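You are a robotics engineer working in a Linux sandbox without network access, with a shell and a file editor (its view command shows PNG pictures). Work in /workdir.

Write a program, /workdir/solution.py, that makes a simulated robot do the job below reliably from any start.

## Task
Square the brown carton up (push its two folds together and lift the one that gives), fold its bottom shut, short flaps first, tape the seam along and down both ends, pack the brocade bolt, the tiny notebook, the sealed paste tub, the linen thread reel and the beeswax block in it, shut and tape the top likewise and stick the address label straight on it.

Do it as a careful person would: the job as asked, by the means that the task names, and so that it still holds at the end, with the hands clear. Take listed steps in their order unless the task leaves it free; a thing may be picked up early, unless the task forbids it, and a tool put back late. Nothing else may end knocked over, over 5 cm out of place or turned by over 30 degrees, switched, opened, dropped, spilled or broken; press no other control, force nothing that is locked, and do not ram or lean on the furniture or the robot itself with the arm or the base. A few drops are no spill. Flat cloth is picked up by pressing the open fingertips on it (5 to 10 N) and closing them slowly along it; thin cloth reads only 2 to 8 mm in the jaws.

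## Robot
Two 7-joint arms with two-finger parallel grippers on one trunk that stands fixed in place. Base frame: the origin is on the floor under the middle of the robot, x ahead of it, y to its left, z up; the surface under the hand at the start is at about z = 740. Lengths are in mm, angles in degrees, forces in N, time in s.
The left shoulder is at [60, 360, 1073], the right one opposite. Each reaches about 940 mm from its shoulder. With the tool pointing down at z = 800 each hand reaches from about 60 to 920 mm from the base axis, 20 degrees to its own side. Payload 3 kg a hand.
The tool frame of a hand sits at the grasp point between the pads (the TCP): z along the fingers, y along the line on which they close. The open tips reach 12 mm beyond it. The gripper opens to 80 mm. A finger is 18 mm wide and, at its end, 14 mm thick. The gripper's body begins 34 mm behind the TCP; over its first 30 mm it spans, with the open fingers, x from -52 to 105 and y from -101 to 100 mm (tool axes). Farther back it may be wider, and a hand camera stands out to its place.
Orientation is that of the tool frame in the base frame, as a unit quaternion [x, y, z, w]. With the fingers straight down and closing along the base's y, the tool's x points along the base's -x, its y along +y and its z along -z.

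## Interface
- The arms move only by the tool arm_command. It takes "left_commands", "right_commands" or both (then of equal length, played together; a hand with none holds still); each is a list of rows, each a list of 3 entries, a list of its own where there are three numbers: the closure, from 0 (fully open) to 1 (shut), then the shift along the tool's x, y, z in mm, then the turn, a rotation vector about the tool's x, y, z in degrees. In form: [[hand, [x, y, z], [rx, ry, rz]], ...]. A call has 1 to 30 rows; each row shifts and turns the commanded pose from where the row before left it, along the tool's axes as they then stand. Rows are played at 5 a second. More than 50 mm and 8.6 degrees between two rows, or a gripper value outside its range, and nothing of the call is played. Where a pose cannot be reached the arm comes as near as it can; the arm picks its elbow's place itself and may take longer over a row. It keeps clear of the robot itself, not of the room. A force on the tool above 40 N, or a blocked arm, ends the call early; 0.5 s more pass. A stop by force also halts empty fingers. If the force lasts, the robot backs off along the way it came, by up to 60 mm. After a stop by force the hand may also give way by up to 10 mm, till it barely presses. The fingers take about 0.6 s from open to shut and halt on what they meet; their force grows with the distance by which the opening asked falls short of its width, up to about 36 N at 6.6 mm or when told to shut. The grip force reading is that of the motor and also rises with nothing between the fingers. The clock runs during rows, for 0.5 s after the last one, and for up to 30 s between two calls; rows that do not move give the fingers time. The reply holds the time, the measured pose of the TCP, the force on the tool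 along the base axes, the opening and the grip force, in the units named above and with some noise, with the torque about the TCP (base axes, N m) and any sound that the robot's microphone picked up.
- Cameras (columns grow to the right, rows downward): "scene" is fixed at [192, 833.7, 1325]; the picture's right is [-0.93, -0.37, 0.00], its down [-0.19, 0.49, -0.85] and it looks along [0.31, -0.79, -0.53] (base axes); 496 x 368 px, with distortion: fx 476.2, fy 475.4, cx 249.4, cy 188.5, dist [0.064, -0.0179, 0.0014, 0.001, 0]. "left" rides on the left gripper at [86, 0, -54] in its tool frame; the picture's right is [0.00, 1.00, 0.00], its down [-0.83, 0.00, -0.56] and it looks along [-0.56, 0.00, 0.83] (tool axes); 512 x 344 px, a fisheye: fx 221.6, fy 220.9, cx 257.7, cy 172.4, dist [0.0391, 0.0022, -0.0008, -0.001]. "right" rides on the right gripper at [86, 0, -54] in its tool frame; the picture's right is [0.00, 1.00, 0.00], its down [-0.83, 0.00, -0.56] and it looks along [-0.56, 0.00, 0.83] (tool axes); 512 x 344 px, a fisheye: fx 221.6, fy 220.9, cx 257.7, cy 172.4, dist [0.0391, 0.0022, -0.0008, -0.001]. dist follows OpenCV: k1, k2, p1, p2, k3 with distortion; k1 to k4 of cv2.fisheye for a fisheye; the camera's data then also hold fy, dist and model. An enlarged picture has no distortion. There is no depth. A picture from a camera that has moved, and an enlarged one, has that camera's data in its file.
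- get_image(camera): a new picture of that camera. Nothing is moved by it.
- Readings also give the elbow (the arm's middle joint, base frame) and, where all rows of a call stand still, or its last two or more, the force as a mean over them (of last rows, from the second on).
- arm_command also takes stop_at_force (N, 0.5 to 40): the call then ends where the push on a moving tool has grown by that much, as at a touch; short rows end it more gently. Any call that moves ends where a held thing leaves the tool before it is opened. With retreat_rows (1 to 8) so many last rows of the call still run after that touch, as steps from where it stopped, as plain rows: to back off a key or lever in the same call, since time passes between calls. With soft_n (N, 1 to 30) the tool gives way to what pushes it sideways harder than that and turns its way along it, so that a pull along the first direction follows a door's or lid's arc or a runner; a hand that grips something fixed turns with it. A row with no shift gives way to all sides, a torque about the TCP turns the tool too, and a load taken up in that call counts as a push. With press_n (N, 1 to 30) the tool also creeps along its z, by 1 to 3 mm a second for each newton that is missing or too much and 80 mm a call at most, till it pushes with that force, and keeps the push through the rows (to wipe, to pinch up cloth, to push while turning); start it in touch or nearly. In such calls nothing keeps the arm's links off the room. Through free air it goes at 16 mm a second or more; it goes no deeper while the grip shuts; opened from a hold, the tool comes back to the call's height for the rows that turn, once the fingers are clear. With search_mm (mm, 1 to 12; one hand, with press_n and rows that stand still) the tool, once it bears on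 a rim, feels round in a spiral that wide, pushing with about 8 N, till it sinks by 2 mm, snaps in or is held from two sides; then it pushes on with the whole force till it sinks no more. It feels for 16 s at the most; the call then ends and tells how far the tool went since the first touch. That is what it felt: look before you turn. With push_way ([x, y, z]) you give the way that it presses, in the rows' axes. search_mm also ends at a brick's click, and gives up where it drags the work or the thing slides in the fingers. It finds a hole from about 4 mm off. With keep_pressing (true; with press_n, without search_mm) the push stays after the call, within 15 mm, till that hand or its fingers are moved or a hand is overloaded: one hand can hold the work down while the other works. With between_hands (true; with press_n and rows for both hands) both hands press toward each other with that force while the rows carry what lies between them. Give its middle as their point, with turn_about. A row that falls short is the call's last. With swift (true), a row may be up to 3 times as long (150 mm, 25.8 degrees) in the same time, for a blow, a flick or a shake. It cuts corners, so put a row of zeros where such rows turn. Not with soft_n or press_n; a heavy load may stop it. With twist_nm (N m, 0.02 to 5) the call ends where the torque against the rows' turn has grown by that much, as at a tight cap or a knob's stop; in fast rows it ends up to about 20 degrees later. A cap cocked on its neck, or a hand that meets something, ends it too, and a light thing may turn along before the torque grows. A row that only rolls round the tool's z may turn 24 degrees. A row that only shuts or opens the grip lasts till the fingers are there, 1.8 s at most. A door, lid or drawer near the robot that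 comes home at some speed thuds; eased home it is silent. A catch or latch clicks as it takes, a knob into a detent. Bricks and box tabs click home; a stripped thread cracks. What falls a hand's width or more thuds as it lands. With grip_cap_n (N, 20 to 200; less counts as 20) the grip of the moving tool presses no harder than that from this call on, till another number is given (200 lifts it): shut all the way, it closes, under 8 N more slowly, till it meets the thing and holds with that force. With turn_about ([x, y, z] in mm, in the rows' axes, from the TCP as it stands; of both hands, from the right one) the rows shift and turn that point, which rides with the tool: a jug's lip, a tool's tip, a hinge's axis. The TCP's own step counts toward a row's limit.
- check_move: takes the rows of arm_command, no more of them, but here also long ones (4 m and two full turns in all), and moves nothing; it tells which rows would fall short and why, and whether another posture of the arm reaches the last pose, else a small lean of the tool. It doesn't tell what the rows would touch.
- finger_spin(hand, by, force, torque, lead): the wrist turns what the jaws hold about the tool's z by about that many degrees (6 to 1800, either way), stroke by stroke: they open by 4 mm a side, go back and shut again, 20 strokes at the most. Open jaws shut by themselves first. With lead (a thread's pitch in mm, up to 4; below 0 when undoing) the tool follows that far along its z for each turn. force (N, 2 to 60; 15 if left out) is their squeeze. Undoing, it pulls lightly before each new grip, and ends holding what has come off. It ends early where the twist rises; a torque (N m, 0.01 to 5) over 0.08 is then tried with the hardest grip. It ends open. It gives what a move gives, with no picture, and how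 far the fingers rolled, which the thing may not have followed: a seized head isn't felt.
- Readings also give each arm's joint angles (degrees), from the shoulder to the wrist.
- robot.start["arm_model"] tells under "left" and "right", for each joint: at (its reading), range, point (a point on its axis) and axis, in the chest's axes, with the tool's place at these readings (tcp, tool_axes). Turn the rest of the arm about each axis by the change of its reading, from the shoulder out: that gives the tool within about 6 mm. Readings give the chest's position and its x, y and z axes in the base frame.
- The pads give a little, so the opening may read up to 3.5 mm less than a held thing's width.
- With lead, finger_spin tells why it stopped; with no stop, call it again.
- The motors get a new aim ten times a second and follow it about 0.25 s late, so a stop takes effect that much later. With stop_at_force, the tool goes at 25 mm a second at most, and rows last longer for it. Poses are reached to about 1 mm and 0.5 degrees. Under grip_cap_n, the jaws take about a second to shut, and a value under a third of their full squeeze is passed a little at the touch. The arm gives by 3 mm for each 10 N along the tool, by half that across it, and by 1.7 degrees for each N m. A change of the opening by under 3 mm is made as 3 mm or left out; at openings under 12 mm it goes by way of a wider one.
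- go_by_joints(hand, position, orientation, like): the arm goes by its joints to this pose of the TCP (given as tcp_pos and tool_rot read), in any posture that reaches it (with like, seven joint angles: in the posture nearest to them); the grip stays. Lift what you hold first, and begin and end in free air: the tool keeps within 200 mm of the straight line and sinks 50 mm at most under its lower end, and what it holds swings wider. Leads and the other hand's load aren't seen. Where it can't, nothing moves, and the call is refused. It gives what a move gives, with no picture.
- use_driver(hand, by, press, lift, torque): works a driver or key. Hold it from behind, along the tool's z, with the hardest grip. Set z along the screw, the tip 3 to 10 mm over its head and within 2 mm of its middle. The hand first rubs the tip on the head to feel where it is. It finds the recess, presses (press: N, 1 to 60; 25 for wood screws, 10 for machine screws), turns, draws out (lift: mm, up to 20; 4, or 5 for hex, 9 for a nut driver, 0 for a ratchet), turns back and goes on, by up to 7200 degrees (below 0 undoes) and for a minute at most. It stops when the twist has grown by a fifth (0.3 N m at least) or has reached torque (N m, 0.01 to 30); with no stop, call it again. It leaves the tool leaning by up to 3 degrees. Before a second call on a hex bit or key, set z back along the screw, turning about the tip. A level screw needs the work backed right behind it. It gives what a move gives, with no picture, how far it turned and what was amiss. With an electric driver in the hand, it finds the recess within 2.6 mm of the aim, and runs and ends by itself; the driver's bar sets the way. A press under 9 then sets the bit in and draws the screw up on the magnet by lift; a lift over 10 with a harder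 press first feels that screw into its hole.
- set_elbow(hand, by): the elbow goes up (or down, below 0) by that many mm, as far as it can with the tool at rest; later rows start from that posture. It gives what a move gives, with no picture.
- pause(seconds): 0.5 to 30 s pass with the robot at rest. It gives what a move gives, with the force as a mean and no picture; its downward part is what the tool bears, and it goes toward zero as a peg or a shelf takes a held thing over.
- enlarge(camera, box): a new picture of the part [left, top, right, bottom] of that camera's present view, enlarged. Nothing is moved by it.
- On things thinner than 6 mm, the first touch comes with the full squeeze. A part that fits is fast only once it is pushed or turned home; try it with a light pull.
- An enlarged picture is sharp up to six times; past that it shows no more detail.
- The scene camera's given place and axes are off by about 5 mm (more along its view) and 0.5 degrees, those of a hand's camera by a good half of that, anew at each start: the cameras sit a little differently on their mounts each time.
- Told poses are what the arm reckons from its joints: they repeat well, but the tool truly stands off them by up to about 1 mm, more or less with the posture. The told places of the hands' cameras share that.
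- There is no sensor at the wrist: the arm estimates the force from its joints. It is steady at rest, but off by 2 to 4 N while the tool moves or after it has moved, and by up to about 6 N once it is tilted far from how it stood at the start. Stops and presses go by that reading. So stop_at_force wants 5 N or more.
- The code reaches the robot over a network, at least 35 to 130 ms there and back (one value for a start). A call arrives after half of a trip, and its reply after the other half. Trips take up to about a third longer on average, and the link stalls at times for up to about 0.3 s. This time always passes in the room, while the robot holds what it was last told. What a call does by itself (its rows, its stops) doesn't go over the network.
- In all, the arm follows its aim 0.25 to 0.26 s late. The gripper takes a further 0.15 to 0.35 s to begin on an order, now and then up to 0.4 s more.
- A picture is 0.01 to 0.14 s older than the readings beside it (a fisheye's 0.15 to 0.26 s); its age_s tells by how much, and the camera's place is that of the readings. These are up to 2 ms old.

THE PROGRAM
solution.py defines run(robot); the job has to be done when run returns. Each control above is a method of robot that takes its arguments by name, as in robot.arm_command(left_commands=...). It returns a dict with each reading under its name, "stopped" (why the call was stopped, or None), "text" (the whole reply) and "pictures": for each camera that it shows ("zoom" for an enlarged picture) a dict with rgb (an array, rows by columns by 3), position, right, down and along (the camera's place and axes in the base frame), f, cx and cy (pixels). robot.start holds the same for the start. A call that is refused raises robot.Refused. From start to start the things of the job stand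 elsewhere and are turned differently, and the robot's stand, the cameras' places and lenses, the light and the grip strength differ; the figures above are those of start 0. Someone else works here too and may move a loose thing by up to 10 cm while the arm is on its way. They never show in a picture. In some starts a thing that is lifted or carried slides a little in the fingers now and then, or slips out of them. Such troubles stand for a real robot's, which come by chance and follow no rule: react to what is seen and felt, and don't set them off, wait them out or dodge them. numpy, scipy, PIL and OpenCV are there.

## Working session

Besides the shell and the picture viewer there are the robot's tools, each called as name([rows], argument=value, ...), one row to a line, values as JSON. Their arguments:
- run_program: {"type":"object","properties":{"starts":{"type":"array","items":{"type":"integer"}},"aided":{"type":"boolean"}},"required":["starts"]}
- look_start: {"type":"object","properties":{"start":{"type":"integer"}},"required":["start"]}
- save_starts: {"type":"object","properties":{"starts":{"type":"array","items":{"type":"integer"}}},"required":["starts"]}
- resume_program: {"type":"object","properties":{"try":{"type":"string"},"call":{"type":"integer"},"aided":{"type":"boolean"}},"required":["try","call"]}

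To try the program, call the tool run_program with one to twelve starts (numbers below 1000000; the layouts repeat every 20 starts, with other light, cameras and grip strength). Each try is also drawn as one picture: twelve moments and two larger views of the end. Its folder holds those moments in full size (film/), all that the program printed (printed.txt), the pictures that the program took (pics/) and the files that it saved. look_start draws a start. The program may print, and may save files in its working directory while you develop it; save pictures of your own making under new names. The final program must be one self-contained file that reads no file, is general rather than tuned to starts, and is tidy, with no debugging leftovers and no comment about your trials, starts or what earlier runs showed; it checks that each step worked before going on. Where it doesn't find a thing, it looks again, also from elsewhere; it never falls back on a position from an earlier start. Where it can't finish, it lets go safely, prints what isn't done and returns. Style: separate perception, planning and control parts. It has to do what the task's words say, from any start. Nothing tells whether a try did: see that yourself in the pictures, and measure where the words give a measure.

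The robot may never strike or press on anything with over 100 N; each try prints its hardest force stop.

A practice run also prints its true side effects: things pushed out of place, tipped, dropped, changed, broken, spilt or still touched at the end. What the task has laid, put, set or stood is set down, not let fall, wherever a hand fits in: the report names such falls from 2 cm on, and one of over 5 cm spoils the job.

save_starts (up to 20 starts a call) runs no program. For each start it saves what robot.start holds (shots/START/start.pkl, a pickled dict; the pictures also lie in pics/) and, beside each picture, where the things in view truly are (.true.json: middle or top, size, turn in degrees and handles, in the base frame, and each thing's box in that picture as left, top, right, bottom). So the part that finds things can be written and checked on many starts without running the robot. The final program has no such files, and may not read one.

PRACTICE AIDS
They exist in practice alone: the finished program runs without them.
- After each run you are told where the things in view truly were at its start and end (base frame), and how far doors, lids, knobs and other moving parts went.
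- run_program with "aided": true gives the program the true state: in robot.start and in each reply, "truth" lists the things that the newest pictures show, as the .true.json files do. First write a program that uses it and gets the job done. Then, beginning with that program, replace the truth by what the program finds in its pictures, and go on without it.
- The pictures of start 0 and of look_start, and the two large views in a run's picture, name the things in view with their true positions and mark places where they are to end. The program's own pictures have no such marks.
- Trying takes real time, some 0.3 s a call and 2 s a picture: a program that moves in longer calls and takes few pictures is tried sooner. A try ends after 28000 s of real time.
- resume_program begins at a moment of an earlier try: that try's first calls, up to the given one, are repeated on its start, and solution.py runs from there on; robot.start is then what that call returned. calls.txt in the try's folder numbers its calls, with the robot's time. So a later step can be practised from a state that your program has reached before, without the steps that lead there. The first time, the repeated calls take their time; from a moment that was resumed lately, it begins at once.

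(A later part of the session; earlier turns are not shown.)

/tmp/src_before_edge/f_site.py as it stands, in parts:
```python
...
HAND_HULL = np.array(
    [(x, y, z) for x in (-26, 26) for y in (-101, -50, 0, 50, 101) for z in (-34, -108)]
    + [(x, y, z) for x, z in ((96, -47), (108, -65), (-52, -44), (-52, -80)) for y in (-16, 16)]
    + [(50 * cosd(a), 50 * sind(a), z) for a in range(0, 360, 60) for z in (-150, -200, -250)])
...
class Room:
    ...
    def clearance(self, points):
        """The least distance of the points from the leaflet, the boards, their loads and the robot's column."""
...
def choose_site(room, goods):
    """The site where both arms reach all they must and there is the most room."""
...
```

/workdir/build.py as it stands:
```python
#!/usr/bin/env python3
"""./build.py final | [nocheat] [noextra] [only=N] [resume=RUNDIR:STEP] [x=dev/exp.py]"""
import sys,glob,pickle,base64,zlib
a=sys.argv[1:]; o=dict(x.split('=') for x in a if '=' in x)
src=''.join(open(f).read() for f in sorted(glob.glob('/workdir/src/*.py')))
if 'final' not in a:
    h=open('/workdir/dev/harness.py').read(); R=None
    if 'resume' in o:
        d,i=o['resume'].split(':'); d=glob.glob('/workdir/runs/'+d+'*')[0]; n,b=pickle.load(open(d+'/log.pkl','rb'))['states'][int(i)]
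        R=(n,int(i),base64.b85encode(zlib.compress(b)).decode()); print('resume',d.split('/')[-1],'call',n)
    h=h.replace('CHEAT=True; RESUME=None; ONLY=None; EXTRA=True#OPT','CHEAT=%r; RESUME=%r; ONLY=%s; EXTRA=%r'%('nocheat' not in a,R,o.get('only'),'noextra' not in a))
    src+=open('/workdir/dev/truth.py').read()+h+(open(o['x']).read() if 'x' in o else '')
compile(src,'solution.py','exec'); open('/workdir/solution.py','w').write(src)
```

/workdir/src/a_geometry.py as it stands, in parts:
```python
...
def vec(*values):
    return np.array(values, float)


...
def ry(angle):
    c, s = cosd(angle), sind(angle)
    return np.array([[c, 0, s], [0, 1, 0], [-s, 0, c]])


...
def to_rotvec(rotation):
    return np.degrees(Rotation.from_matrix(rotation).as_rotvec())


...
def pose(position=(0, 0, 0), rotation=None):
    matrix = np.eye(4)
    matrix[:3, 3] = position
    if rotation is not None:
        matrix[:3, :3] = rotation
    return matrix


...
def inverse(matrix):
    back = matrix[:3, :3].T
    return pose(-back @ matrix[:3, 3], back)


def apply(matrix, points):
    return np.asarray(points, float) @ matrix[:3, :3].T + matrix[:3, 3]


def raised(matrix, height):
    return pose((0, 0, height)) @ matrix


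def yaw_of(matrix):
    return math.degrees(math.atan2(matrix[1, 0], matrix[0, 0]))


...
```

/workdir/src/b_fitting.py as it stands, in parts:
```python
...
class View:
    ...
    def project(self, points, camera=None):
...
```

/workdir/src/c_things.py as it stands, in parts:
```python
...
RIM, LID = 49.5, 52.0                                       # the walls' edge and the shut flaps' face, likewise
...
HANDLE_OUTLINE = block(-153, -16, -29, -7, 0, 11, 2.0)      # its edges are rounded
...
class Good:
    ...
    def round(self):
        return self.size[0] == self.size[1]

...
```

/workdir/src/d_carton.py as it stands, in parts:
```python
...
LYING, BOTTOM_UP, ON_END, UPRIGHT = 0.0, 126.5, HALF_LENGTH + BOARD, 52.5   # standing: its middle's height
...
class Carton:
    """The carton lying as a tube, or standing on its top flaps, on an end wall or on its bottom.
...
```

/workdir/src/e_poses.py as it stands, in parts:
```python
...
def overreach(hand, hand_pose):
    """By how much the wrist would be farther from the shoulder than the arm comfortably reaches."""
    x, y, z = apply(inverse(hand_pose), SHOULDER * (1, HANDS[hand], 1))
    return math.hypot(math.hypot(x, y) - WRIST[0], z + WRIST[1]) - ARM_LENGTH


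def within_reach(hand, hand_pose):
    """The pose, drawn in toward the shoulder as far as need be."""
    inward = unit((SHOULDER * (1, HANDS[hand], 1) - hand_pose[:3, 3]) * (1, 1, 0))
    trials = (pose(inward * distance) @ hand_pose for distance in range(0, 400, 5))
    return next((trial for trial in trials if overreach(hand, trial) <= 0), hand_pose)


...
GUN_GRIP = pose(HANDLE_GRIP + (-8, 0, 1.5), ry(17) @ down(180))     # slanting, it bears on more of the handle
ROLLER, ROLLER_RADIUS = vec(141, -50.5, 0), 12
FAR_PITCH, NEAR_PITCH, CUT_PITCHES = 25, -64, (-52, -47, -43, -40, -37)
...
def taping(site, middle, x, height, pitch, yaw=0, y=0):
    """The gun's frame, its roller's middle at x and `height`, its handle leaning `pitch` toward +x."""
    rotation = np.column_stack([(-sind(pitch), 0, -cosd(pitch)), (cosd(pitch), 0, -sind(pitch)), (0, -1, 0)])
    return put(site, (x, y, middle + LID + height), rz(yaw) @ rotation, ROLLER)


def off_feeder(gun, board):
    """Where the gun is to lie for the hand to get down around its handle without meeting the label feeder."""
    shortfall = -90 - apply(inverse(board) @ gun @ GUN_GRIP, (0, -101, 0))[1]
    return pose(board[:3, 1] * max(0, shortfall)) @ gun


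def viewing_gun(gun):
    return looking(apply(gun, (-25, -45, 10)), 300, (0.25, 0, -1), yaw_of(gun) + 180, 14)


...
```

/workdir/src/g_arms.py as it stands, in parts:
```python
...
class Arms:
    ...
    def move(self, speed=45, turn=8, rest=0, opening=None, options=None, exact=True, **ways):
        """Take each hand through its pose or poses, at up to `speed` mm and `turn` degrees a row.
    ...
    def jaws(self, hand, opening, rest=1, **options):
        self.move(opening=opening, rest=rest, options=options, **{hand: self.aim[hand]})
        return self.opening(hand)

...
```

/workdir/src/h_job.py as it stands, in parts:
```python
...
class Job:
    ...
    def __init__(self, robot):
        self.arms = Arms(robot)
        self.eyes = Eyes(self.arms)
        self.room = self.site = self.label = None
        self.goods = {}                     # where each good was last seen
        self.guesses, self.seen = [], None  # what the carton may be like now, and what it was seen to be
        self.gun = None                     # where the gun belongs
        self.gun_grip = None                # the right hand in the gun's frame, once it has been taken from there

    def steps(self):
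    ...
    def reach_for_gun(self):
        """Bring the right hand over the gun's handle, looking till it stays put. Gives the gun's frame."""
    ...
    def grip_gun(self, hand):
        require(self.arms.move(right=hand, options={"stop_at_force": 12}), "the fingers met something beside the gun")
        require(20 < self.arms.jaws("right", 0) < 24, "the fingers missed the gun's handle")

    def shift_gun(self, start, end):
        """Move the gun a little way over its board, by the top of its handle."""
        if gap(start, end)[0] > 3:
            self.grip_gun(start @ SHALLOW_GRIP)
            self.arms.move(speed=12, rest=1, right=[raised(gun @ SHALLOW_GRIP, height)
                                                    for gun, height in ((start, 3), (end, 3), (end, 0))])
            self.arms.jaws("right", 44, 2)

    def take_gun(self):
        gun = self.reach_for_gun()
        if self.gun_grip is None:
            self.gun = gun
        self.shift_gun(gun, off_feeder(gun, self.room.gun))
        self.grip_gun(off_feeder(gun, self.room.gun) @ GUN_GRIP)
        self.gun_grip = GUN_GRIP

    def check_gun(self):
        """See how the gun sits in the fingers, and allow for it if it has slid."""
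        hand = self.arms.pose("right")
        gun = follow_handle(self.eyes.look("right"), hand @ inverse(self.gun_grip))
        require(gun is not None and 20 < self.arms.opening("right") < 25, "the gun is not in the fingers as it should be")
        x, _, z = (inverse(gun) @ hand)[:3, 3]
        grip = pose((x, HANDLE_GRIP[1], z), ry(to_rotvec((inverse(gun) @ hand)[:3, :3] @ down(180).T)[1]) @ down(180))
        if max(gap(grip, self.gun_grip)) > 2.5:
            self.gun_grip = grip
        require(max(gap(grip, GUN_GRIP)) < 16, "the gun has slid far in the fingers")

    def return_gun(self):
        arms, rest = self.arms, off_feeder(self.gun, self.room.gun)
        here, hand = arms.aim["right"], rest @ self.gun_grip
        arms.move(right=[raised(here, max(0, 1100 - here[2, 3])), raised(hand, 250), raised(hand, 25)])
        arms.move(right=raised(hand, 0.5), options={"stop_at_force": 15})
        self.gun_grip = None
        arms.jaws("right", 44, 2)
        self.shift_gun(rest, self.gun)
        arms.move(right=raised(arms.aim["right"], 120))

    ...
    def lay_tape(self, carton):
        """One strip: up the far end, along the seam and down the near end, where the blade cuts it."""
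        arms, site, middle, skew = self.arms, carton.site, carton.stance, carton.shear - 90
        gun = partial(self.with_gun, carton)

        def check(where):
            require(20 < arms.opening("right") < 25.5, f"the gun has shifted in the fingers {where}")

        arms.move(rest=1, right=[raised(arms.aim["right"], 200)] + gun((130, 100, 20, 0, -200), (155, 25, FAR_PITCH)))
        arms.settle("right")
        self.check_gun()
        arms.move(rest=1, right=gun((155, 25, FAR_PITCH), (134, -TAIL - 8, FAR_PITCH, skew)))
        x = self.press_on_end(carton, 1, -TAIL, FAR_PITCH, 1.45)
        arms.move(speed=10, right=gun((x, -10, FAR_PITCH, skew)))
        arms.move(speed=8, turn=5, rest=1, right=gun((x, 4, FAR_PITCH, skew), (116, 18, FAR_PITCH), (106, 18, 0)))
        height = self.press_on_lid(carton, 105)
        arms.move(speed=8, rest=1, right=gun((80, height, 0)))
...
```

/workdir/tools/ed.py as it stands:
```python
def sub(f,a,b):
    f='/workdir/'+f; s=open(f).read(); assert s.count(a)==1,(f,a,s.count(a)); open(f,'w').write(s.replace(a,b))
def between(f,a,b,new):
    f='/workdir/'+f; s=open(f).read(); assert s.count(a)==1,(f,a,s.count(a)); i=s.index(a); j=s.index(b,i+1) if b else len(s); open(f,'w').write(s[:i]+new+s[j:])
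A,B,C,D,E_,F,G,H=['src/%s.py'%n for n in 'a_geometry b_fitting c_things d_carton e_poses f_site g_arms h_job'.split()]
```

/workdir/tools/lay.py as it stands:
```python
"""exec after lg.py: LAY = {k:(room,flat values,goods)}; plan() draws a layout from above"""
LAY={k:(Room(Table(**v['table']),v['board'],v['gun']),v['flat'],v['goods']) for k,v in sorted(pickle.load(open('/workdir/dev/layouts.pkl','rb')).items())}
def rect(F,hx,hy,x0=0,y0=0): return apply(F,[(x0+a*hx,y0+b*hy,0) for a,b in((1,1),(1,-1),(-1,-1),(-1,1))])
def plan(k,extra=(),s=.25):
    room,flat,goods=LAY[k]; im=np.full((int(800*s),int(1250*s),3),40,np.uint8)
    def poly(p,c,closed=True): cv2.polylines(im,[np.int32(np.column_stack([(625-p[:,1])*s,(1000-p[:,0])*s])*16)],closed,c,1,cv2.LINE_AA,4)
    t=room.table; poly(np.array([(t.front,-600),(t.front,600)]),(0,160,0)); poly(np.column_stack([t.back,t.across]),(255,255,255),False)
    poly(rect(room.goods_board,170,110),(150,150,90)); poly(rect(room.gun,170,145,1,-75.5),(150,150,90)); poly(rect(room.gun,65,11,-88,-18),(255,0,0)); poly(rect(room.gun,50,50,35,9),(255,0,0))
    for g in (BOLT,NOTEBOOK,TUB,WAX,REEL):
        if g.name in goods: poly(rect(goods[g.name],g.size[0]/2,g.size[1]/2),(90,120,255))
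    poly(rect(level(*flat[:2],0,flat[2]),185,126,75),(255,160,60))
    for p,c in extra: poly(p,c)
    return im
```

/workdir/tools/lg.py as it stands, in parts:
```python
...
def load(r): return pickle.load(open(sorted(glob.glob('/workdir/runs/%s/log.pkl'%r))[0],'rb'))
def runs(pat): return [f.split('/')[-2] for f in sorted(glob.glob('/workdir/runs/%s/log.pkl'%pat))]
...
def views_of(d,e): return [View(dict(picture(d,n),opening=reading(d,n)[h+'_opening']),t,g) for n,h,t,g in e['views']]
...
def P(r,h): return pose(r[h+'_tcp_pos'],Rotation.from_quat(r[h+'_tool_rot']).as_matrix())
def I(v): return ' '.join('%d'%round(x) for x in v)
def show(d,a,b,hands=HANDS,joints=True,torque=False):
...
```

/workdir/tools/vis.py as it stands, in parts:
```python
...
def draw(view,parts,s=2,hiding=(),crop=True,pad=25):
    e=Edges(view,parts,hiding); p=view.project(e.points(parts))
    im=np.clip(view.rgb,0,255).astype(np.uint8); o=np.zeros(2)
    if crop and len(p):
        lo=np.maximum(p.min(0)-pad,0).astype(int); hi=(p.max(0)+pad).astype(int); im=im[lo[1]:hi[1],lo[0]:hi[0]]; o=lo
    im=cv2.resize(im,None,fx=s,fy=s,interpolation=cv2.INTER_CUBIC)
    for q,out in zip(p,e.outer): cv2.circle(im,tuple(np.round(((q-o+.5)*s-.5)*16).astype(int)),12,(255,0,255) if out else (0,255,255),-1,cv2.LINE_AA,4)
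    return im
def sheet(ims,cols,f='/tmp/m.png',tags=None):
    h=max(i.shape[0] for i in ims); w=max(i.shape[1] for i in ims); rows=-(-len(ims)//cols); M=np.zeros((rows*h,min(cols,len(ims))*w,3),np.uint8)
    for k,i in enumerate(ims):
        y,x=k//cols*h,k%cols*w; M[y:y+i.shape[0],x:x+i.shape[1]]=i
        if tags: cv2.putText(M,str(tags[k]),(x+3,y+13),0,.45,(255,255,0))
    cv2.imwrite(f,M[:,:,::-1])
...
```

```bash
cd /workdir; cat > /tmp/a.py <<'E'
exec(open('/workdir/tools/lg.py').read())
d=load('059_start14'); show(d,70,83,['right'])
ims=[]
for e in d['log']:
    if e['kind']=='handle':
        v=views_of(d,e)[0]; t=e['true']; print(e['n'],t and (t['centre'],t['yaw'],t['tilt']), I(e['guess'][:3,3]))
        ims.append(draw(v,[(HANDLE_OUTLINE,e['guess'])]))
sheet(ims[:4],2)
E
python3 /tmp/a.py; sed -n '/def draw/,/def surveys/p' tools/vis.py
```

```text
#71 t188 |R 603 -343 820 e(-1 0 0;0) F(-2 1 2) o43.5 q[2 24 0 128 0 28 -2] 
#73 t190 |R 603 -343 788 e(0 0 1;0) F(-3 1 2) o43.5 q[2 29 0 127 0 24 -1] 
#74 t192 |R 604 -343 788 e(0 0 1;0) F(-1 1 4) o22.0 q[2 29 0 127 0 24 -1] 
#75 t194 |R 602 -314 788 e(0 0 1;0) F(-4 1 1) o22.0 q[5 29 0 127 0 24 2] 
#76 t195 |R 602 -314 787 e(0 0 0;0) F(-3 -1 0) o43.8 q[5 29 0 127 0 24 2] 
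#77 t196 |R 593 -315 777 e(-1 0 1;0) F(-2 0 1) o43.8 q[4 34 0 115 0 48 1] 
#78 t198 |R 593 -315 777 e(-1 0 1;0) F(-1 0 1) o22.0 q[4 34 0 116 0 47 1] 
#79 t205 |R 797 -59 1112 e(2 0 -1;1) F(-5 -1 -2) o22.0 q[-4 44 18 80 102 77 76] 
#80 t206 |R 806 -14 1093 e(1 0 -1;0) F(-4 -2 -2) o22.0 q[0 50 19 73 103 73 77] 
    handle None
    withdraw
#83 t208 |R 820 -25 1124 e(1 0 0;0) F(-7 -1 -2) o22.0 q[0 50 19 69 101 72 81] 
72 ([634.0, -323.0, 775.0], 3.0, 0) 634 -323 775
81 ([810.0, 14.0, 1059.0], 117.0, 123) 806 -12 1049
105 ([634.0, -323.0, 775.0], 3.0, 0) 635 -323 775
114 ([808.0, 15.0, 1061.0], 117.0, 123) 803 -13 1050
138 ([635.0, -323.0, 775.0], 4.0, 0) 636 -323 775
147 ([807.0, 14.0, 1059.0], 117.0, 123) 803 -12 1050
def draw(view,parts,s=2,hiding=(),crop=True,pad=25):
    e=Edges(view,parts,hiding); p=view.project(e.points(parts))
    im=np.clip(view.rgb,0,255).astype(np.uint8); o=np.zeros(2)
    if crop and len(p):
        lo=np.maximum(p.min(0)-pad,0).astype(int); hi=(p.max(0)+pad).astype(int); im=im[lo[1]:hi[1],lo[0]:hi[0]]; o=lo
    im=cv2.resize(im,None,fx=s,fy=s,interpolation=cv2.INTER_CUBIC)
    for q,out in zip(p,e.outer): cv2.circle(im,tuple(np.round(((q-o+.5)*s-.5)*16).astype(int)),12,(255,0,255) if out else (0,255,255),-1,cv2.LINE_AA,4)
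    return im
def sheet(ims,cols,f='/tmp/m.png',tags=None):
    h=max(i.shape[0] for i in ims); w=max(i.shape[1] for i in ims); rows=-(-len(ims)//cols); M=np.zeros((rows*h,min(cols,len(ims))*w,3),np.uint8)
    for k,i in enumerate(ims):
        y,x=k//cols*h,k%cols*w; M[y:y+i.shape[0],x:x+i.shape[1]]=i
        if tags: cv2.putText(M,str(tags[k]),(x+3,y+13),0,.45,(255,255,0))
    cv2.imwrite(f,M[:,:,::-1])
def surveys(): return {int(f.split('start')[1].split('/')[0]):pickle.load(open(f,'rb')) for f in sorted(glob.glob('/workdir/runs/051_*/views.pkl'))}
```

View /tmp/m.png

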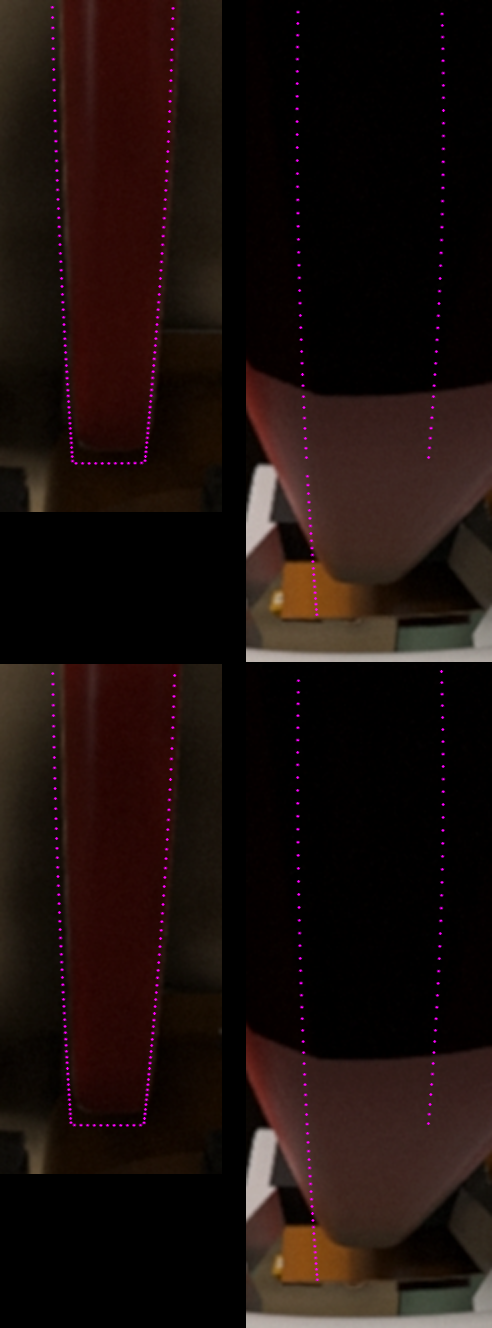

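```bash
cd /workdir; cat > /tmp/e.py <<'E'
exec(open('/workdir/tools/ed.py').read())
sub(E_,'''def viewing_gun''','''def raising_gun(gun, grip):
    """The right hand tips the gun up on its nose before lifting it: held level, it would swing in the jaws."""
    tipped = [gun @ pose(GUN_NOSE - (2.5 * angle, 0, 0), ry(angle)) @ pose(-GUN_NOSE) for angle in (5, 15, 28, 42)]
    hands = [within_reach("right", frame @ grip) for frame in tipped]
    return hands + [within_reach("right", raised(hands[-1], 130))]


def viewing_gun''')
sub(E_,'ROLLER, ROLLER_RADIUS = vec(141, -50.5, 0), 12','ROLLER, ROLLER_RADIUS, GUN_NOSE = vec(141, -50.5, 0), 12, vec(148, -50, -29)')
between(H,'    def take_gun','    def check_gun','''    def take_gun(self):
        gun = self.reach_for_gun()
        if self.gun_grip is None:
            self.gun = gun
        clear = off_feeder(gun, self.room.gun)
        self.shift_gun(gun, clear)
        self.grip_gun(clear @ GUN_GRIP)
        self.gun_grip = GUN_GRIP
        self.arms.move(speed=30, turn=6, right=raising_gun(clear, GUN_GRIP))

''')
between(H,'    def return_gun','        self.gun_grip = None\n        arms.jaws','''    def return_gun(self):
        arms, rest = self.arms, off_feeder(self.gun, self.room.gun)
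        here, (lowest, *way) = arms.aim["right"], raising_gun(rest, self.gun_grip)
        arms.move(right=[raised(here, max(0, 1100 - here[2, 3])), way[-1], raised(way[-2], 20)])
        arms.move(speed=25, turn=6, right=[raised(hand, 2) for hand in way[-2::-1] + [lowest]])
        arms.move(right=raised(rest @ self.gun_grip, 0.5), options={"stop_at_force": 15})
''')
sub(H,'right=[raised(arms.aim["right"], 200)] + gun((130, 100, 20, 0, -200), (155, 25, FAR_PITCH)))','right=gun((130, 100, 20, 0, -200), (155, 25, FAR_PITCH)))')
E
python3 /tmp/e.py; python3 tools/dry.py | tail -2; cat > /tmp/a.py <<'E'
exec(open('/workdir/tools/lg.py').read()); exec(open('/workdir/tools/lay.py').read())
for k,(room,flat,goods) in LAY.items():
    g=off_feeder(room.gun,room.gun); w=raising_gun(g,GUN_GRIP); site=choose_site(room,goods)
    nose=[apply(inverse(room.gun)@h@inverse(GUN_GRIP),GUN_NOSE) for h in w]
    print(k,I(room.gun[:2,3]),'y%.0f'%yaw_of(room.gun),'over',I([overreach('right',h) for h in [g@GUN_GRIP]+w]),'nose',I(nose[3]),'clear',I([room.clearance(apply(h,HAND_HULL)) for h in w[1:]]),'| far',I([overreach('right',taping(site,m,*s)@GUN_GRIP) for m in(BOTTOM_UP,UPRIGHT) for s in ((130,100,20,0,-200),(155,25,25),(134,-64,25))]))
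E
python3 /tmp/a.py;  ./build.py resume=056_start14:5 only=6
```

```text
stick the label on           t=627 calls 298 pics 62 {'left': 55, 'right': -125}
[480.  17.] 0.0
0 511 -405 y2 over -305 -298 -276 -238 -193 -176 nose 43 -21 -29 clear 18 45 68 198 | far -169 -108 -119 -170 -102 -103
1 633 -298 y0 over -181 -173 -150 -112 -68 -54 nose 43 -21 -29 clear 18 45 68 198 | far -121 -53 -64 -122 -47 -49
2 582 -217 y-5 over -215 -207 -187 -152 -110 -97 nose 43 -21 -29 clear 18 45 68 198 | far -143 -59 -70 -145 -53 -55
3 502 -211 y1 over -288 -281 -261 -225 -182 -167 nose 43 -21 -29 clear 18 45 68 198 | far -165 -75 -85 -167 -69 -70
4 552 -369 y1 over -266 -258 -236 -198 -153 -137 nose 43 -21 -29 clear 18 45 68 198 | far -139 -86 -97 -140 -79 -81
5 625 -245 y12 over -182 -174 -151 -113 -68 -54 nose 43 -21 -29 clear 18 45 68 198 | far -118 -34 -45 -120 -28 -31
6 540 -289 y2 over -271 -263 -241 -204 -159 -143 nose 43 -21 -29 clear 18 45 68 198 | far -162 -87 -98 -164 -81 -83
7 633 -308 y-0 over -183 -174 -152 -114 -69 -55 nose 43 -21 -29 clear 18 45 68 198 | far -119 -63 -75 -121 -57 -59
8 639 -263 y-4 over -170 -162 -140 -104 -60 -48 nose 43 -21 -29 clear 18 45 68 198 | far -136 -66 -77 -137 -60 -62
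9 768 -324 y-3 over -49 -41 -18 -5 -5 -2 nose -26 -30 -29 clear 18 45 80 197 | far -111 -17 -28 -113 -11 -14
10 471 -372 y15 over -349 -342 -322 -285 -242 -224 nose 43 -21 -29 clear 18 45 68 198 | far -175 -107 -118 -177 -101 -102
11 672 -202 y0 over -125 -117 -95 -58 -15 -3 nose 43 -21 -29 clear 18 45 68 198 | far -116 -28 -39 -118 -22 -25
12 491 -327 y-5 over -322 -315 -294 -257 -212 -195 nose 43 -21 -29 clear 18 45 68 189 | far -176 -113 -124 -178 -107 -108
13 564 -262 y-2 over -242 -235 -213 -176 -132 -118 nose 43 -21 -29 clear 18 45 68 198 | far -174 -101 -111 -175 -94 -95
14 635 -323 y4 over -183 -174 -152 -114 -68 -54 nose 43 -21 -29 clear 18 45 68 198 | far -119 -64 -75 -120 -58 -60
15 614 -306 y-8 over -200 -192 -170 -134 -90 -77 nose 43 -21 -29 clear 18 45 68 198 | far -147 -79 -91 -148 -73 -75
16 605 -299 y13 over -211 -203 -180 -143 -98 -83 nose 43 -21 -29 clear 18 45 68 198 | far -126 -49 -60 -128 -43 -45
17 554 -356 y12 over -266 -258 -236 -199 -155 -139 nose 43 -21 -29 clear 18 45 68 198 | far -138 -85 -96 -139 -79 -80
18 560 -257 y-0 over -245 -238 -216 -179 -135 -121 nose 43 -21 -29 clear 18 45 68 198 | far -161 -79 -90 -163 -73 -74
19 519 -283 y-3 over -290 -283 -261 -225 -181 -165 nose 43 -21 -29 clear 18 45 68 188 | far -167 -85 -96 -169 -79 -80
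resume 056_start14 call 63
```

resume_program(try="056_start14", call=63, aided=true)

```text
start 14: the program ran to its end; ended at 519 s after 168 calls; force stops 0; side effects: none; picture: runs/060_start14/film.png
truly, at the start (base frame, mm): brown carton middle [612.0, 36.0, 742.0], turned -122.0 degrees; brocade bolt middle [586.0, 439.0, 758.0], turned -9.0 degrees; brown carton inside top [575.0, 60.0, 818.0], turned -122.0 degrees; tiny notebook middle [688.0, 465.0, 755.0], turned -15.0 degrees; sealed paste tub middle [667.0, 362.0, 765.0], turned -11.0 degrees; linen thread reel middle [651.0, 258.0, 765.0], turned -11.0 degrees; beeswax block middle [563.0, 301.0, 756.0], turned -3.0 degrees; address label middle [632.0, -477.0, 821.0], turned -87.0 degrees; brown carton back top flap middle [607.0, -138.0, 751.0], turned to 0.0 degrees (shut 90.0, open 0.0); brown carton left bottom flap middle [559.0, 111.0, 748.0], turned to 0.0 degrees (shut 90.0, open 0.0); red tape gun middle [634.0, -323.0, 775.0], turned 3.0 degrees; goods board middle [617.0, 367.0, 743.0], turned -11.0 degrees; brown carton front bottom flap middle [537.0, 83.0, 742.0], turned to 0.0 degrees (shut 90.0, open 0.0); brown carton back wall middle [532.0, -91.0, 751.0], turned to 178.0 degrees (shut 90.0, open 0.0); brown carton front top flap middle [687.0, -12.0, 742.0], turned to 0.0 degrees (shut 90.0, open 0.0); brown carton left wall middle [631.0, 65.0, 748.0], turned to 2.0 degrees (shut 90.0, open 0.0)
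truly, at the end (base frame, mm): brown carton middle [545.0, -76.0, 866.0], turned 0.0 degrees; brocade bolt middle [589.0, 449.0, 758.0], turned -9.0 degrees; brown carton inside top [545.0, 1.0, 911.0], turned 0.0 degrees; tiny notebook middle [691.0, 474.0, 755.0], turned -15.0 degrees; sealed paste tub middle [671.0, 371.0, 765.0], turned -11.0 degrees; linen thread reel middle [655.0, 268.0, 765.0], turned -11.0 degrees; beeswax block middle [567.0, 311.0, 756.0], turned -3.0 degrees; address label middle [632.0, -477.0, 821.0], turned -87.0 degrees; brown carton right bottom flap middle [622.0, 2.0, 912.0], turned to 91.6 degrees (shut 90.0, open 0.0); brown carton back bottom flap middle [552.0, 39.0, 917.0], turned to 90.3 degrees (shut 90.0, open 0.0); brown carton left bottom flap middle [475.0, 0.0, 912.0], turned to 91.2 degrees (shut 90.0, open 0.0); brown carton front bottom flap middle [545.0, -38.0, 917.0], turned to 90.3 degrees (shut 90.0, open 0.0); brown carton left wall middle [437.0, 1.0, 866.0], turned to 87.4 degrees (shut 90.0, open 0.0); brown carton right wall middle [660.0, 0.0, 866.0], turned to 87.4 degrees (shut 90.0, open 0.0); brown carton back wall middle [552.0, 77.0, 866.0], turned to 92.6 degrees (shut 90.0, open 0.0); brown carton left top flap middle [437.0, 1.0, 782.0], turned to 0.0 degrees (shut 90.0, open 0.0)
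truly, parts that move: brown carton back top flap turns from 90 (shut) to 0 (open) degrees: 0 at the start, 0 to 2 on the way, 2 at the end; brown carton left bottom flap turns from 90 (shut) to 0 (open) degrees: 0 at the start, 0 to 91.3 on the way, 91.2 at the end; brown carton front bottom flap turns from 90 (shut) to 0 (open) degrees: 0 at the start, 0 to 90.4 on the way, 90.3 at the end; brown carton back wall turns from 90 (shut) to 0 (open) degrees: 178 at the start, 92.6 to 178 on the way, 92.6 at the end; brown carton front top flap turns from 90 (shut) to 0 (open) degrees: 0 at the start, 0 to 1.7 on the way, 1.7 at the end; brown carton left wall turns from 90 (shut) to 0 (open) degrees: 2 at the start, 2 to 87.5 on the way, 87.4 at the end; brown carton back bottom flap turns from 90 (shut) to 0 (open) degrees: 51.5 at the start, 51.5 to 90.4 on the way, 90.3 at the end; brown carton right bottom flap turns from 90 (shut) to 0 (open) degrees: 91.7 at the start, 91.6 to 91.7 on the way, 91.6 at the end
  #116 tape cover (np.float64(1.0), np.float64(0.5))
Trouble while trying to tape its bottom: the tape has a gap or a short end
   (call 116)
  #170 tape cover (np.float64(1.0), np.float64(0.5))
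Trouble while trying to tape its bottom: the tape has a gap or a short end
   (call 170)
  #191 handle [-0.   0.6  1.7 -0.  -2.1 -0. ]
  #226 tape cover (np.float64(1.0), np.float64(0.5))
Trouble while trying to tape its bottom: the tape has a gap or a short end
   (call 226)
all steps done
clock 519 real 672
```

```bash
cd /workdir; cat > tools/tape.py <<'E'
exec(open('/workdir/tools/lg.py').read())
def face(v,site,stance):
    s,y=np.meshgrid(np.arange(-217,217,.75),np.arange(-50,50,.75),indexing='xy')
    top=stance+LID; x=np.clip(s,-113,113); z=top-(np.abs(s)-np.abs(x))
    return cv2.remap(v.rgb,np.float32(v.project(apply(site,np.stack([x,y,z],-1)))),None,cv2.INTER_CUBIC),s
ims=[];tags=[]
for r in runs(sys.argv[1]):
    d=load(r)
    for e in d['log']:
        if e['kind']=='tape':
            vs=views_of(d,e); c=Carton(**e['carton']); a,s=face(vs[0],c.site,c.stance); b,_=face(vs[1],c.site,c.stance)
            im=np.where((s>0)[...,None],a,b)*np.where(abs(s)>116,2.4,1.1)[...,None]; ims.append(np.clip(im,0,255).astype(np.uint8)); tags.append(r[9:]+' #%d %.2f %.2f'%(e['n'],*e['got']))
sheet(ims,2,tags=tags)
E
python3 tools/tape.py '060*'; cat > /tmp/a.py <<'E'
exec(open('/workdir/tools/lg.py').read())
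d=load(sys.argv[1])
for e in d['log']:
    if e['kind']=='call' and int(sys.argv[2])<=e['n']<=int(sys.argv[3]) and 'right' in e.get('aim',{}):
        r=e['r']; M=P(r,'right'); a=e['aim']['right']; t=[t for t in e['truth'] if t['name']=='red tape gun']
        print(e['n'],I(M[:3,3]),'e',np.round(M[:3,3]-a[:3,3],1),'tw',np.round(to_rotvec(M[:3,:3]@a[:3,:3].T)[1],2),'F',I(r['right_force']),'M%.2f'%r['right_torque'][1],'o',r['right_opening'],'q',I(r['right_joint angles']),e['heard'])
E
cp /tmp/a.py tools/gunlog.py; python3 tools/gunlog.py 060_start14 78 106
```

```text
78 594 -315 777 e [-0.1 -0.1  0.3] tw -0.1 F -3 0 1 M-0.14 o 22.0 q 4 34 0 115 0 48 1 []
79 558 -316 1024 e [ 0.3  0.8 -0.5] tw 0.23 F -2 -2 -3 M-0.11 o 22.0 q 4 35 1 79 1 125 2 []
80 806 -14 1092 e [ 1.4 -0.1 -1.9] tw -0.23 F -6 -2 -2 M-0.24 o 22.0 q 5 49 13 73 107 76 77 []
82 784 -17 1005 e [ 0.2  0.2 -0.2] tw 0.16 F -5 -1 -1 M-0.24 o 22.0 q 3 52 14 80 108 77 68 []
83 770 -17 1014 e [ 0.9 -0.4  1. ] tw -1.11 F 0 -1 -2 M-0.80 o 22.3 q 2 49 15 85 109 78 65 []
84 767 -17 1014 e [ 1.3 -0.4  1.4] tw -1.05 F 0 -1 -1 M-0.87 o 22.6 q 4 48 13 85 110 78 65 []
85 766 -17 1059 e [ 0.7 -0.6  0.5] tw -0.76 F 0 0 -3 M-0.88 o 22.9 q 3 44 14 87 110 77 68 []
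86 682 -10 1117 e [-0.6  0.1 -0.2] tw 0.11 F -4 0 -2 M-0.22 o 22.0 q 1 30 16 102 108 85 44 []
87 682 -10 1112 e [-0.   0.4  5.5] tw 0.22 F -4 -2 8 M-0.01 o 22.0 q 1 31 16 102 108 85 44 ['heard: rip']
88 657 -8 1112 e [0.7 1.5 5.3] tw 0.2 F -4 0 10 M-0.07 o 22.0 q 0 27 16 107 109 85 42 ['heard: rip']
91 420 -2 1115 e [0.9 1.2 4.9] tw -0.75 F -3 -2 10 M-0.59 o 22.0 q 2 -4 21 148 116 94 17 ['heard: rip, rip, rip']
92 264 7 1023 e [-0.6  0.3  0. ] tw 0.34 F -4 -2 -2 M-0.17 o 23.2 q 7 -10 28 166 116 92 -42 ['heard: rip']
93 277 6 1021 e [ 0.1  0.  -0.3] tw -0.25 F -6 0 -2 M-0.06 o 23.2 q 6 -8 27 164 114 91 -42 []
94 279 7 1020 e [-1.2  0.6 -0.8] tw 0.41 F -8 -1 -3 M0.25 o 23.2 q 6 -7 27 163 114 91 -42 []
95 281 7 1021 e [-2.2  0.8 -0.5] tw 0.52 F -10 -2 -2 M0.29 o 23.5 q 6 -7 27 163 114 91 -42 ['heard: rip']
96 282 6 969 e [-0.8  0.1  0.2] tw 0.51 F -7 1 0 M0.33 o 23.5 q 5 6 26 160 110 90 -52 []
97 309 4 998 e [ 0.4 -0.3  0.1] tw -0.34 F -7 -1 -2 M0.07 o 23.8 q 3 4 25 158 110 93 -37 []
98 322 4 1008 e [ 0.6  0.4 -0. ] tw -0.33 F -5 -1 -4 M-0.02 o 23.5 q 3 3 25 158 111 93 -31 []
99 330 3 1016 e [-1.3  0.4  1.3] tw 0.24 F -8 0 0 M0.18 o 23.5 q 2 3 25 157 112 94 -26 []
100 338 4 1021 e [-2.3  1.7  1.4] tw 0.46 F -10 2 4 M0.28 o 23.8 q 2 3 25 156 113 94 -22 []
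101 345 4 1027 e [-3.1  1.9  2. ] tw 0.58 F -14 1 6 M0.34 o 24.1 q 2 3 24 156 113 95 -18 []
102 322 -1 1025 e [0.5 0.1 0.2] tw -0.34 F -3 -1 -1 M-0.07 o 22.6 q 2 1 25 159 112 96 -19 []
103 570 -258 1200 e [ 0.1 -0.3  1. ] tw -0.53 F -5 -1 -2 M-0.21 o 22.0 q -14 4 0 127 95 110 51 ['heard: snap']
105 558 -318 915 e [ 0.8 -0.9  0.7] tw 0.07 F -2 -1 -4 M-0.04 o 22.0 q 0 42 6 84 -2 114 3 []
106 585 -316 796 e [ 0.6 -0.7  0.9] tw 0.14 F -3 0 -3 M-0.11 o 22.0 q 0 33 5 113 -3 56 3 []
```

View /tmp/m.png

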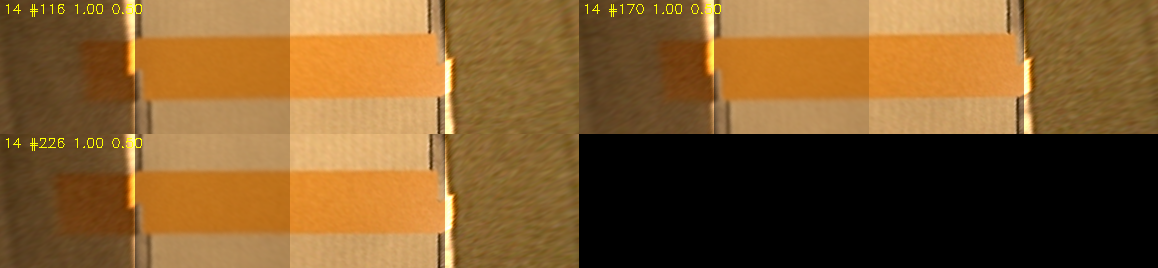

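```bash
cd /workdir; python3 tools/gunlog.py 060_start14 132 156 | cut -c1-150; for s in 1 7 12; do echo $s; python3 tools/gunlog.py 056_start$s 80 97 | cut -c1-150; done; python3 tools/gunlog.py 057_start14 78 96 | cut -c1-150
```

```text
132 606 -314 787 e [ 0.  -0.4 -0.2] tw 0.22 F -2 2 1 M-0.18 o 43.8 q 1 29 4 126 -5 25 5 []
133 599 -315 777 e [ 0.6 -0.4  0.2] tw 0.02 F -2 0 2 M-0.15 o 43.8 q 0 35 5 114 -3 48 3 []
134 598 -315 777 e [-0.1 -0.2  0.5] tw 0.02 F -1 0 2 M-0.18 o 22.0 q 0 35 5 114 -3 48 3 []
135 562 -316 1024 e [ 0.2  0.6 -0.3] tw 0.39 F -1 -2 -4 M-0.07 o 22.0 q 1 36 5 77 0 126 3 []
136 806 -5 1092 e [-0.3  0.4 -1.5] tw -0.22 F -5 -3 -1 M-0.40 o 22.0 q 1 51 19 71 102 74 78 []
138 786 -10 1004 e [ 0.4 -0.4 -0.5] tw 0.09 F -4 0 -2 M-0.29 o 22.0 q 1 54 18 78 105 76 68 []
139 772 -10 1014 e [ 1.4 -0.2  0.8] tw -1.1 F -1 0 -1 M-0.81 o 22.3 q 0 51 19 83 106 75 65 []
140 769 -10 1014 e [ 1.2 -0.4  1. ] tw -1.17 F 0 0 -1 M-0.87 o 22.6 q 0 50 19 84 106 76 65 []
141 768 -11 1060 e [ 0.4 -0.8  0.7] tw -0.88 F 0 -2 -2 M-0.84 o 22.9 q -1 45 20 86 107 74 68 []
142 684 -4 1118 e [-0.7  1.   0.1] tw 0.0 F -4 0 -2 M-0.29 o 22.0 q -4 32 22 100 104 83 45 []
143 684 -4 1112 e [0.3 0.8 5.5] tw 0.0 F -2 -3 8 M-0.20 o 22.0 q -4 33 22 100 104 83 44 ['heard: rip']
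144 658 -3 1112 e [-0.3  1.5  5.6] tw 0.05 F -4 -2 9 M-0.19 o 22.0 q -5 30 23 106 105 84 42 ['heard: rip']
147 421 -2 1114 e [0.4 1.5 4.4] tw -0.83 F -4 -2 10 M-0.54 o 22.0 q -6 -3 28 148 114 95 17 ['heard: rip, rip, rip']
148 265 4 1023 e [-0.5  0.9  0.3] tw 0.48 F -3 -1 -2 M-0.03 o 22.9 q 0 -10 34 165 114 94 -41 ['heard: rip']
149 278 4 1021 e [-0.1  0.3 -0.1] tw -0.12 F -3 -1 0 M-0.03 o 22.9 q -1 -8 33 163 113 93 -42 []
150 280 3 1021 e [-1.2  0.1 -0.1] tw 0.64 F -6 0 -2 M0.33 o 22.9 q -1 -7 33 163 112 93 -41 []
151 283 4 1021 e [-1.6  0.8 -0.3] tw 0.73 F -6 -1 -2 M0.31 o 23.2 q -1 -7 33 163 112 92 -41 ['heard: rip']
152 283 4 969 e [-1.   0.5 -0.4] tw 0.62 F -6 -2 -2 M0.24 o 23.5 q -2 7 32 159 108 89 -52 []
153 310 2 997 e [-0.   0.4 -0.3] tw -0.29 F -5 0 -1 M-0.07 o 23.5 q -3 5 31 158 109 92 -37 []
154 322 2 1008 e [-0.2  0.3  0.3] tw -0.31 F -3 -1 -3 M-0.17 o 23.5 q -4 4 31 157 110 93 -31 []
155 331 2 1015 e [-1.9  0.7  0.3] tw 0.3 F -8 0 -1 M0.18 o 23.5 q -4 4 31 156 110 94 -25 ['heard: snap']
156 306 -3 1015 e [0.1 0.3 0.2] tw -0.11 F -4 0 -1 M-0.16 o 23.2 q -4 2 31 159 109 96 -26 []
1
80 788 -30 1105 e [ 0.8 -1.  -0.3] tw -0.02 F -2 2 -2 M-0.21 o 21.9 q -12 47 36 76 76 62 86 []
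81 800 14 1088 e [ 0.7 -1.4  1.1] tw 0.03 F -3 1 -2 M-0.16 o 21.9 q -6 53 35 68 74 60 88 []
83 777 17 994 e [ 0.2 -0.3  0.6] tw 0.14 F -2 3 -2 M-0.21 o 21.9 q -7 57 36 74 77 59 78 []
84 764 16 1006 e [ 3.3 -2.2  0.4] tw -1.43 F 4 1 -3 M-0.98 o 22.3 q -9 54 37 79 78 58 75 []
85 763 16 1052 e [ 2.2 -2.5  0.3] tw -1.38 F 2 2 -2 M-0.71 o 22.3 q -9 49 38 80 79 57 78 ['heard: rip']
86 680 22 1109 e [ 0.5 -0.8  0.2] tw 0.17 F -2 2 -2 M-0.14 o 21.9 q -17 33 44 100 88 57 51 []
87 655 24 1104 e [ 0.7 -0.3  4.4] tw 0.11 F 0 1 9 M0.07 o 21.9 q -19 30 46 106 91 57 48 ['heard: rip']
90 419 38 1106 e [ 0.3 -0.2  2.7] tw -0.4 F 0 2 6 M-0.12 o 21.9 q -23 -17 54 147 124 76 27 ['heard: rip, rip, rip']
91 279 48 1029 e [0.3 0.4 0.2] tw 0.09 F -3 3 -2 M0.04 o 21.9 q -12 -33 66 167 149 83 -20 []
92 290 47 1027 e [-1.5  0.8 -0. ] tw 1.42 F -9 5 -1 M0.83 o 22.1 q -15 -30 67 165 147 84 -21 ['heard: rip']
93 290 47 975 e [-1.4  0.8  0.2] tw 0.99 F -8 5 -1 M0.54 o 22.3 q -34 -17 84 163 144 85 -35 ['heard: rip']
94 308 46 992 e [-1.   0.6 -0.2] tw 0.76 F -7 3 -3 M0.59 o 22.3 q -31 -18 77 162 142 84 -24 []
95 321 45 1003 e [0.2 0.3 0.8] tw 1.02 F -8 4 -4 M0.68 o 22.3 q -30 -18 74 161 139 83 -17 []
96 330 44 1009 e [-0.6  0.5  0.1] tw 0.9 F -8 4 -2 M0.76 o 22.3 q -30 -18 73 160 138 83 -12 ['heard: snap']
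97 309 45 1010 e [ 1.1 -0.5  1. ] tw -0.15 F -2 2 -2 M0.17 o 22.3 q -24 -22 70 163 142 84 -11 []
7
80 794 -4 1086 e [ 0.2 -1.1 -0.7] tw -0.11 F -2 -1 -6 M-0.37 o 22.0 q -4 50 29 70 78 65 88 []
82 772 -3 993 e [-0.1 -0.3 -0.8] tw -0.11 F -2 1 -4 M-0.25 o 22.0 q -6 54 29 76 80 65 77 []
83 758 -4 1006 e [ 2.2 -1.2  0.3] tw -1.79 F 3 0 -6 M-1.30 o 22.0 q -7 51 30 81 81 64 74 []
84 758 -4 1052 e [ 2.2 -1.6  0. ] tw -1.63 F 3 -1 -6 M-0.96 o 22.0 q -8 46 31 82 81 64 78 ['heard: rip']
85 676 0 1108 e [ 0.9 -0.3 -0.3] tw 0.0 F -2 1 -6 M-0.11 o 22.0 q -14 29 36 102 89 64 51 ['heard: rip']
86 649 1 1103 e [0.6 0.2 3.9] tw -0.06 F 0 1 6 M0.09 o 22.0 q -15 25 37 108 92 64 48 ['heard: rip']
89 414 9 1106 e [0.6 0.6 3. ] tw -0.46 F -1 0 4 M-0.33 o 22.0 q -13 -17 41 150 118 79 27 ['heard: rip, rip, rip']
90 272 14 1029 e [-0.4  1.2 -0. ] tw 0.1 F -2 1 -6 M-0.03 o 22.0 q -3 -31 52 171 141 84 -24 []
91 284 14 1026 e [-2.3  1.5 -1. ] tw 1.51 F -9 1 -5 M0.75 o 22.0 q -7 -28 53 170 139 85 -24 ['heard: rip']
92 284 13 975 e [-2.1  0.9 -0. ] tw 1.18 F -8 1 -3 M0.56 o 22.0 q -16 -11 59 167 134 84 -39 ['heard: rip']
93 302 12 992 e [-1.1  0.6 -0.9] tw 1.17 F -7 1 -6 M0.60 o 22.0 q -17 -14 58 166 133 84 -27 []
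94 314 12 1002 e [-0.8  0.8 -0.4] tw 1.2 F -7 2 -5 M0.66 o 22.0 q -17 -15 56 164 131 83 -20 []
95 323 11 1008 e [-1.8  0.4 -1.1] tw 0.98 F -9 0 -5 M0.62 o 22.0 q -17 -15 54 163 130 83 -15 ['heard: snap']
96 303 12 1009 e [ 0.8  0.4 -0.3] tw -0.07 F -2 0 -5 M0.00 o 22.0 q -13 -19 54 166 134 84 -14 []
97 561 -247 1191 e [ 0.2 -0.4 -0.4] tw -0.0 F -2 1 -5 M-0.26 o 22.0 q -31 -2 18 127 85 99 55 []
12
80 703 26 1096 e [ 0.1 -0.2 -0.5] tw -0.12 F 1 2 -4 M-0.20 o 22.1 q 8 33 12 92 94 72 78 []
81 708 49 1086 e [ 0.7 -0.1 -1. ] tw -0.11 F 2 3 -4 M-0.29 o 22.1 q 9 36 13 89 95 70 79 []
83 685 48 993 e [-0.2 -0.3 -0.4] tw 0.0 F 1 3 -5 M-0.24 o 22.1 q 9 41 14 94 97 71 69 []
84 672 47 1006 e [ 3.1 -2.  -0.1] tw -1.71 F 8 3 -5 M-1.00 o 22.1 q 8 38 14 97 98 70 66 []
85 671 47 1051 e [ 1.9 -1.8 -0.5] tw -1.5 F 6 2 -6 M-1.00 o 22.4 q 8 33 15 98 97 70 71 ['heard: rip']
86 588 47 1108 e [ 0.1 -0.2 -0.6] tw -0.0 F 2 3 -5 M-0.23 o 22.1 q 7 16 18 115 102 70 46 []
87 562 47 1104 e [0.3 0.  4.6] tw 0.0 F 3 3 6 M0.06 o 22.1 q 7 13 18 120 104 70 44 ['heard: rip']
90 326 44 1106 e [0.3 0.2 3.2] tw -0.74 F 2 3 4 M-0.48 o 22.1 q 17 -22 24 157 125 70 25 ['heard: rip, rip, rip']
91 185 42 1029 e [-0.8 -0.2 -0.3] tw -0.08 F 1 3 -3 M0.00 o 22.1 q 27 -31 41 174 153 71 -29 []
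92 198 42 1027 e [-1.5  0.1 -0.5] tw 1.33 F -5 2 -4 M0.56 o 22.4 q 24 -28 40 173 150 73 -28 ['heard: rip']
93 198 42 975 e [-1.2  0.  -0.3] tw 1.02 F -3 2 -3 M0.53 o 22.4 q 18 -13 42 171 149 79 -42 ['heard: rip']
94 215 42 992 e [-1.   0.1 -0.9] tw 0.74 F -3 4 -4 M0.56 o 22.4 q 18 -16 40 170 146 77 -31 []
95 228 42 1003 e [-0.7  0.   0.8] tw 0.77 F -3 2 -4 M0.32 o 22.4 q 18 -17 38 169 143 76 -23 []
96 237 43 1009 e [-1.   0.5 -0.2] tw 0.8 F -4 2 -4 M0.47 o 22.4 q 18 -18 36 168 142 76 -18 ['heard: snap']
97 216 43 1009 e [0.3 0.4 0.2] tw -0.18 F 2 2 -4 M-0.08 o 22.1 q 21 -21 38 171 146 75 -18 []
78 602 -313 776 e [0.4 0.9 1.1] tw 0.11 F -4 0 4 M-0.08 o 22.0 q 5 30 0 127 0 23 2 []
79 792 -56 1106 e [0.3 1.4 0.7] tw 0.1 F -5 -1 -2 M-0.36 o 22.0 q 0 44 13 74 87 76 87 []
80 802 -11 1087 e [0.4 1.5 0.1] tw -0.04 F -4 0 -2 M-0.40 o 22.0 q 4 50 14 67 87 72 88 []
81 782 -11 1002 e [0.4 0.6 0.2] tw 0.18 F -5 -2 -1 M-0.31 o 22.0 q 4 52 13 73 90 73 79 []
82 768 -11 1010 e [2.2 0.5 0.1] tw -0.98 F -1 -1 -2 M-0.97 o 22.3 q 4 49 14 78 90 72 77 []
83 767 -11 1040 e [1.2 0.4 0.8] tw -0.87 F 0 -1 -2 M-0.86 o 22.3 q 3 46 14 79 90 72 79 []
84 782 -10 1040 e [0.5 1.2 0.2] tw 0.18 F -5 0 -2 M-0.31 o 22.0 q 4 49 14 74 89 72 82 []
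85 782 -10 1002 e [0.8 1.5 0.5] tw 0.18 F -4 -2 -2 M-0.39 o 22.0 q 4 53 14 73 89 72 79 []
86 764 -12 1010 e [ 1.8 -0.8  0.6] tw -0.98 F 1 0 -2 M-0.99 o 22.6 q 3 48 14 79 90 72 76 []
87 765 -12 1040 e [ 2.  -0.5  0.2] tw -0.76 F -1 0 -2 M-0.77 o 22.6 q 3 45 15 80 90 72 78 ['heard: rip']
88 782 -10 1040 e [-0.1  1.2  0.2] tw 0.18 F -2 0 -2 M-0.35 o 22.0 q 3 49 14 74 89 72 82 []
89 781 -10 1002 e [-0.3  1.2  0.8] tw 0.14 F -2 1 -2 M-0.33 o 22.0 q 3 52 14 73 88 72 79 ['heard: snap']
90 761 -10 1010 e [1.6 0.4 0.8] tw -0.98 F 0 -1 -2 M-0.90 o 23.2 q 2 48 15 80 90 72 76 []
91 761 -10 1040 e [1.  0.5 0.9] tw -0.87 F 0 -1 -1 M-0.98 o 23.2 q 2 45 16 81 90 71 78 ['heard: rip']
92 782 -11 1040 e [ 0.1  0.8 -0.1] tw 0.18 F -4 0 -2 M-0.35 o 22.0 q 3 49 15 74 88 72 82 []
93 780 -25 1002 e [-0.4  1.2  0. ] tw -0.08 F -5 0 -2 M-0.43 o 22.0 q 3 49 13 78 92 70 76 ['heard: snap']
94 766 -24 1011 e [1.2 0.4 1. ] tw -1.32 F 0 0 -2 M-1.00 o 22.3 q 2 46 14 83 93 70 74 []
95 765 -24 1039 e [ 0.4  0.6 -0.2] tw -1.2 F -1 0 -1 M-0.79 o 22.6 q 2 43 14 84 93 70 76 ['heard: rip']
96 780 -25 1039 e [-0.4  1.4 -0.2] tw -0.08 F -5 1 -2 M-0.37 o 22.0 q 2 46 14 79 92 70 79 []
```

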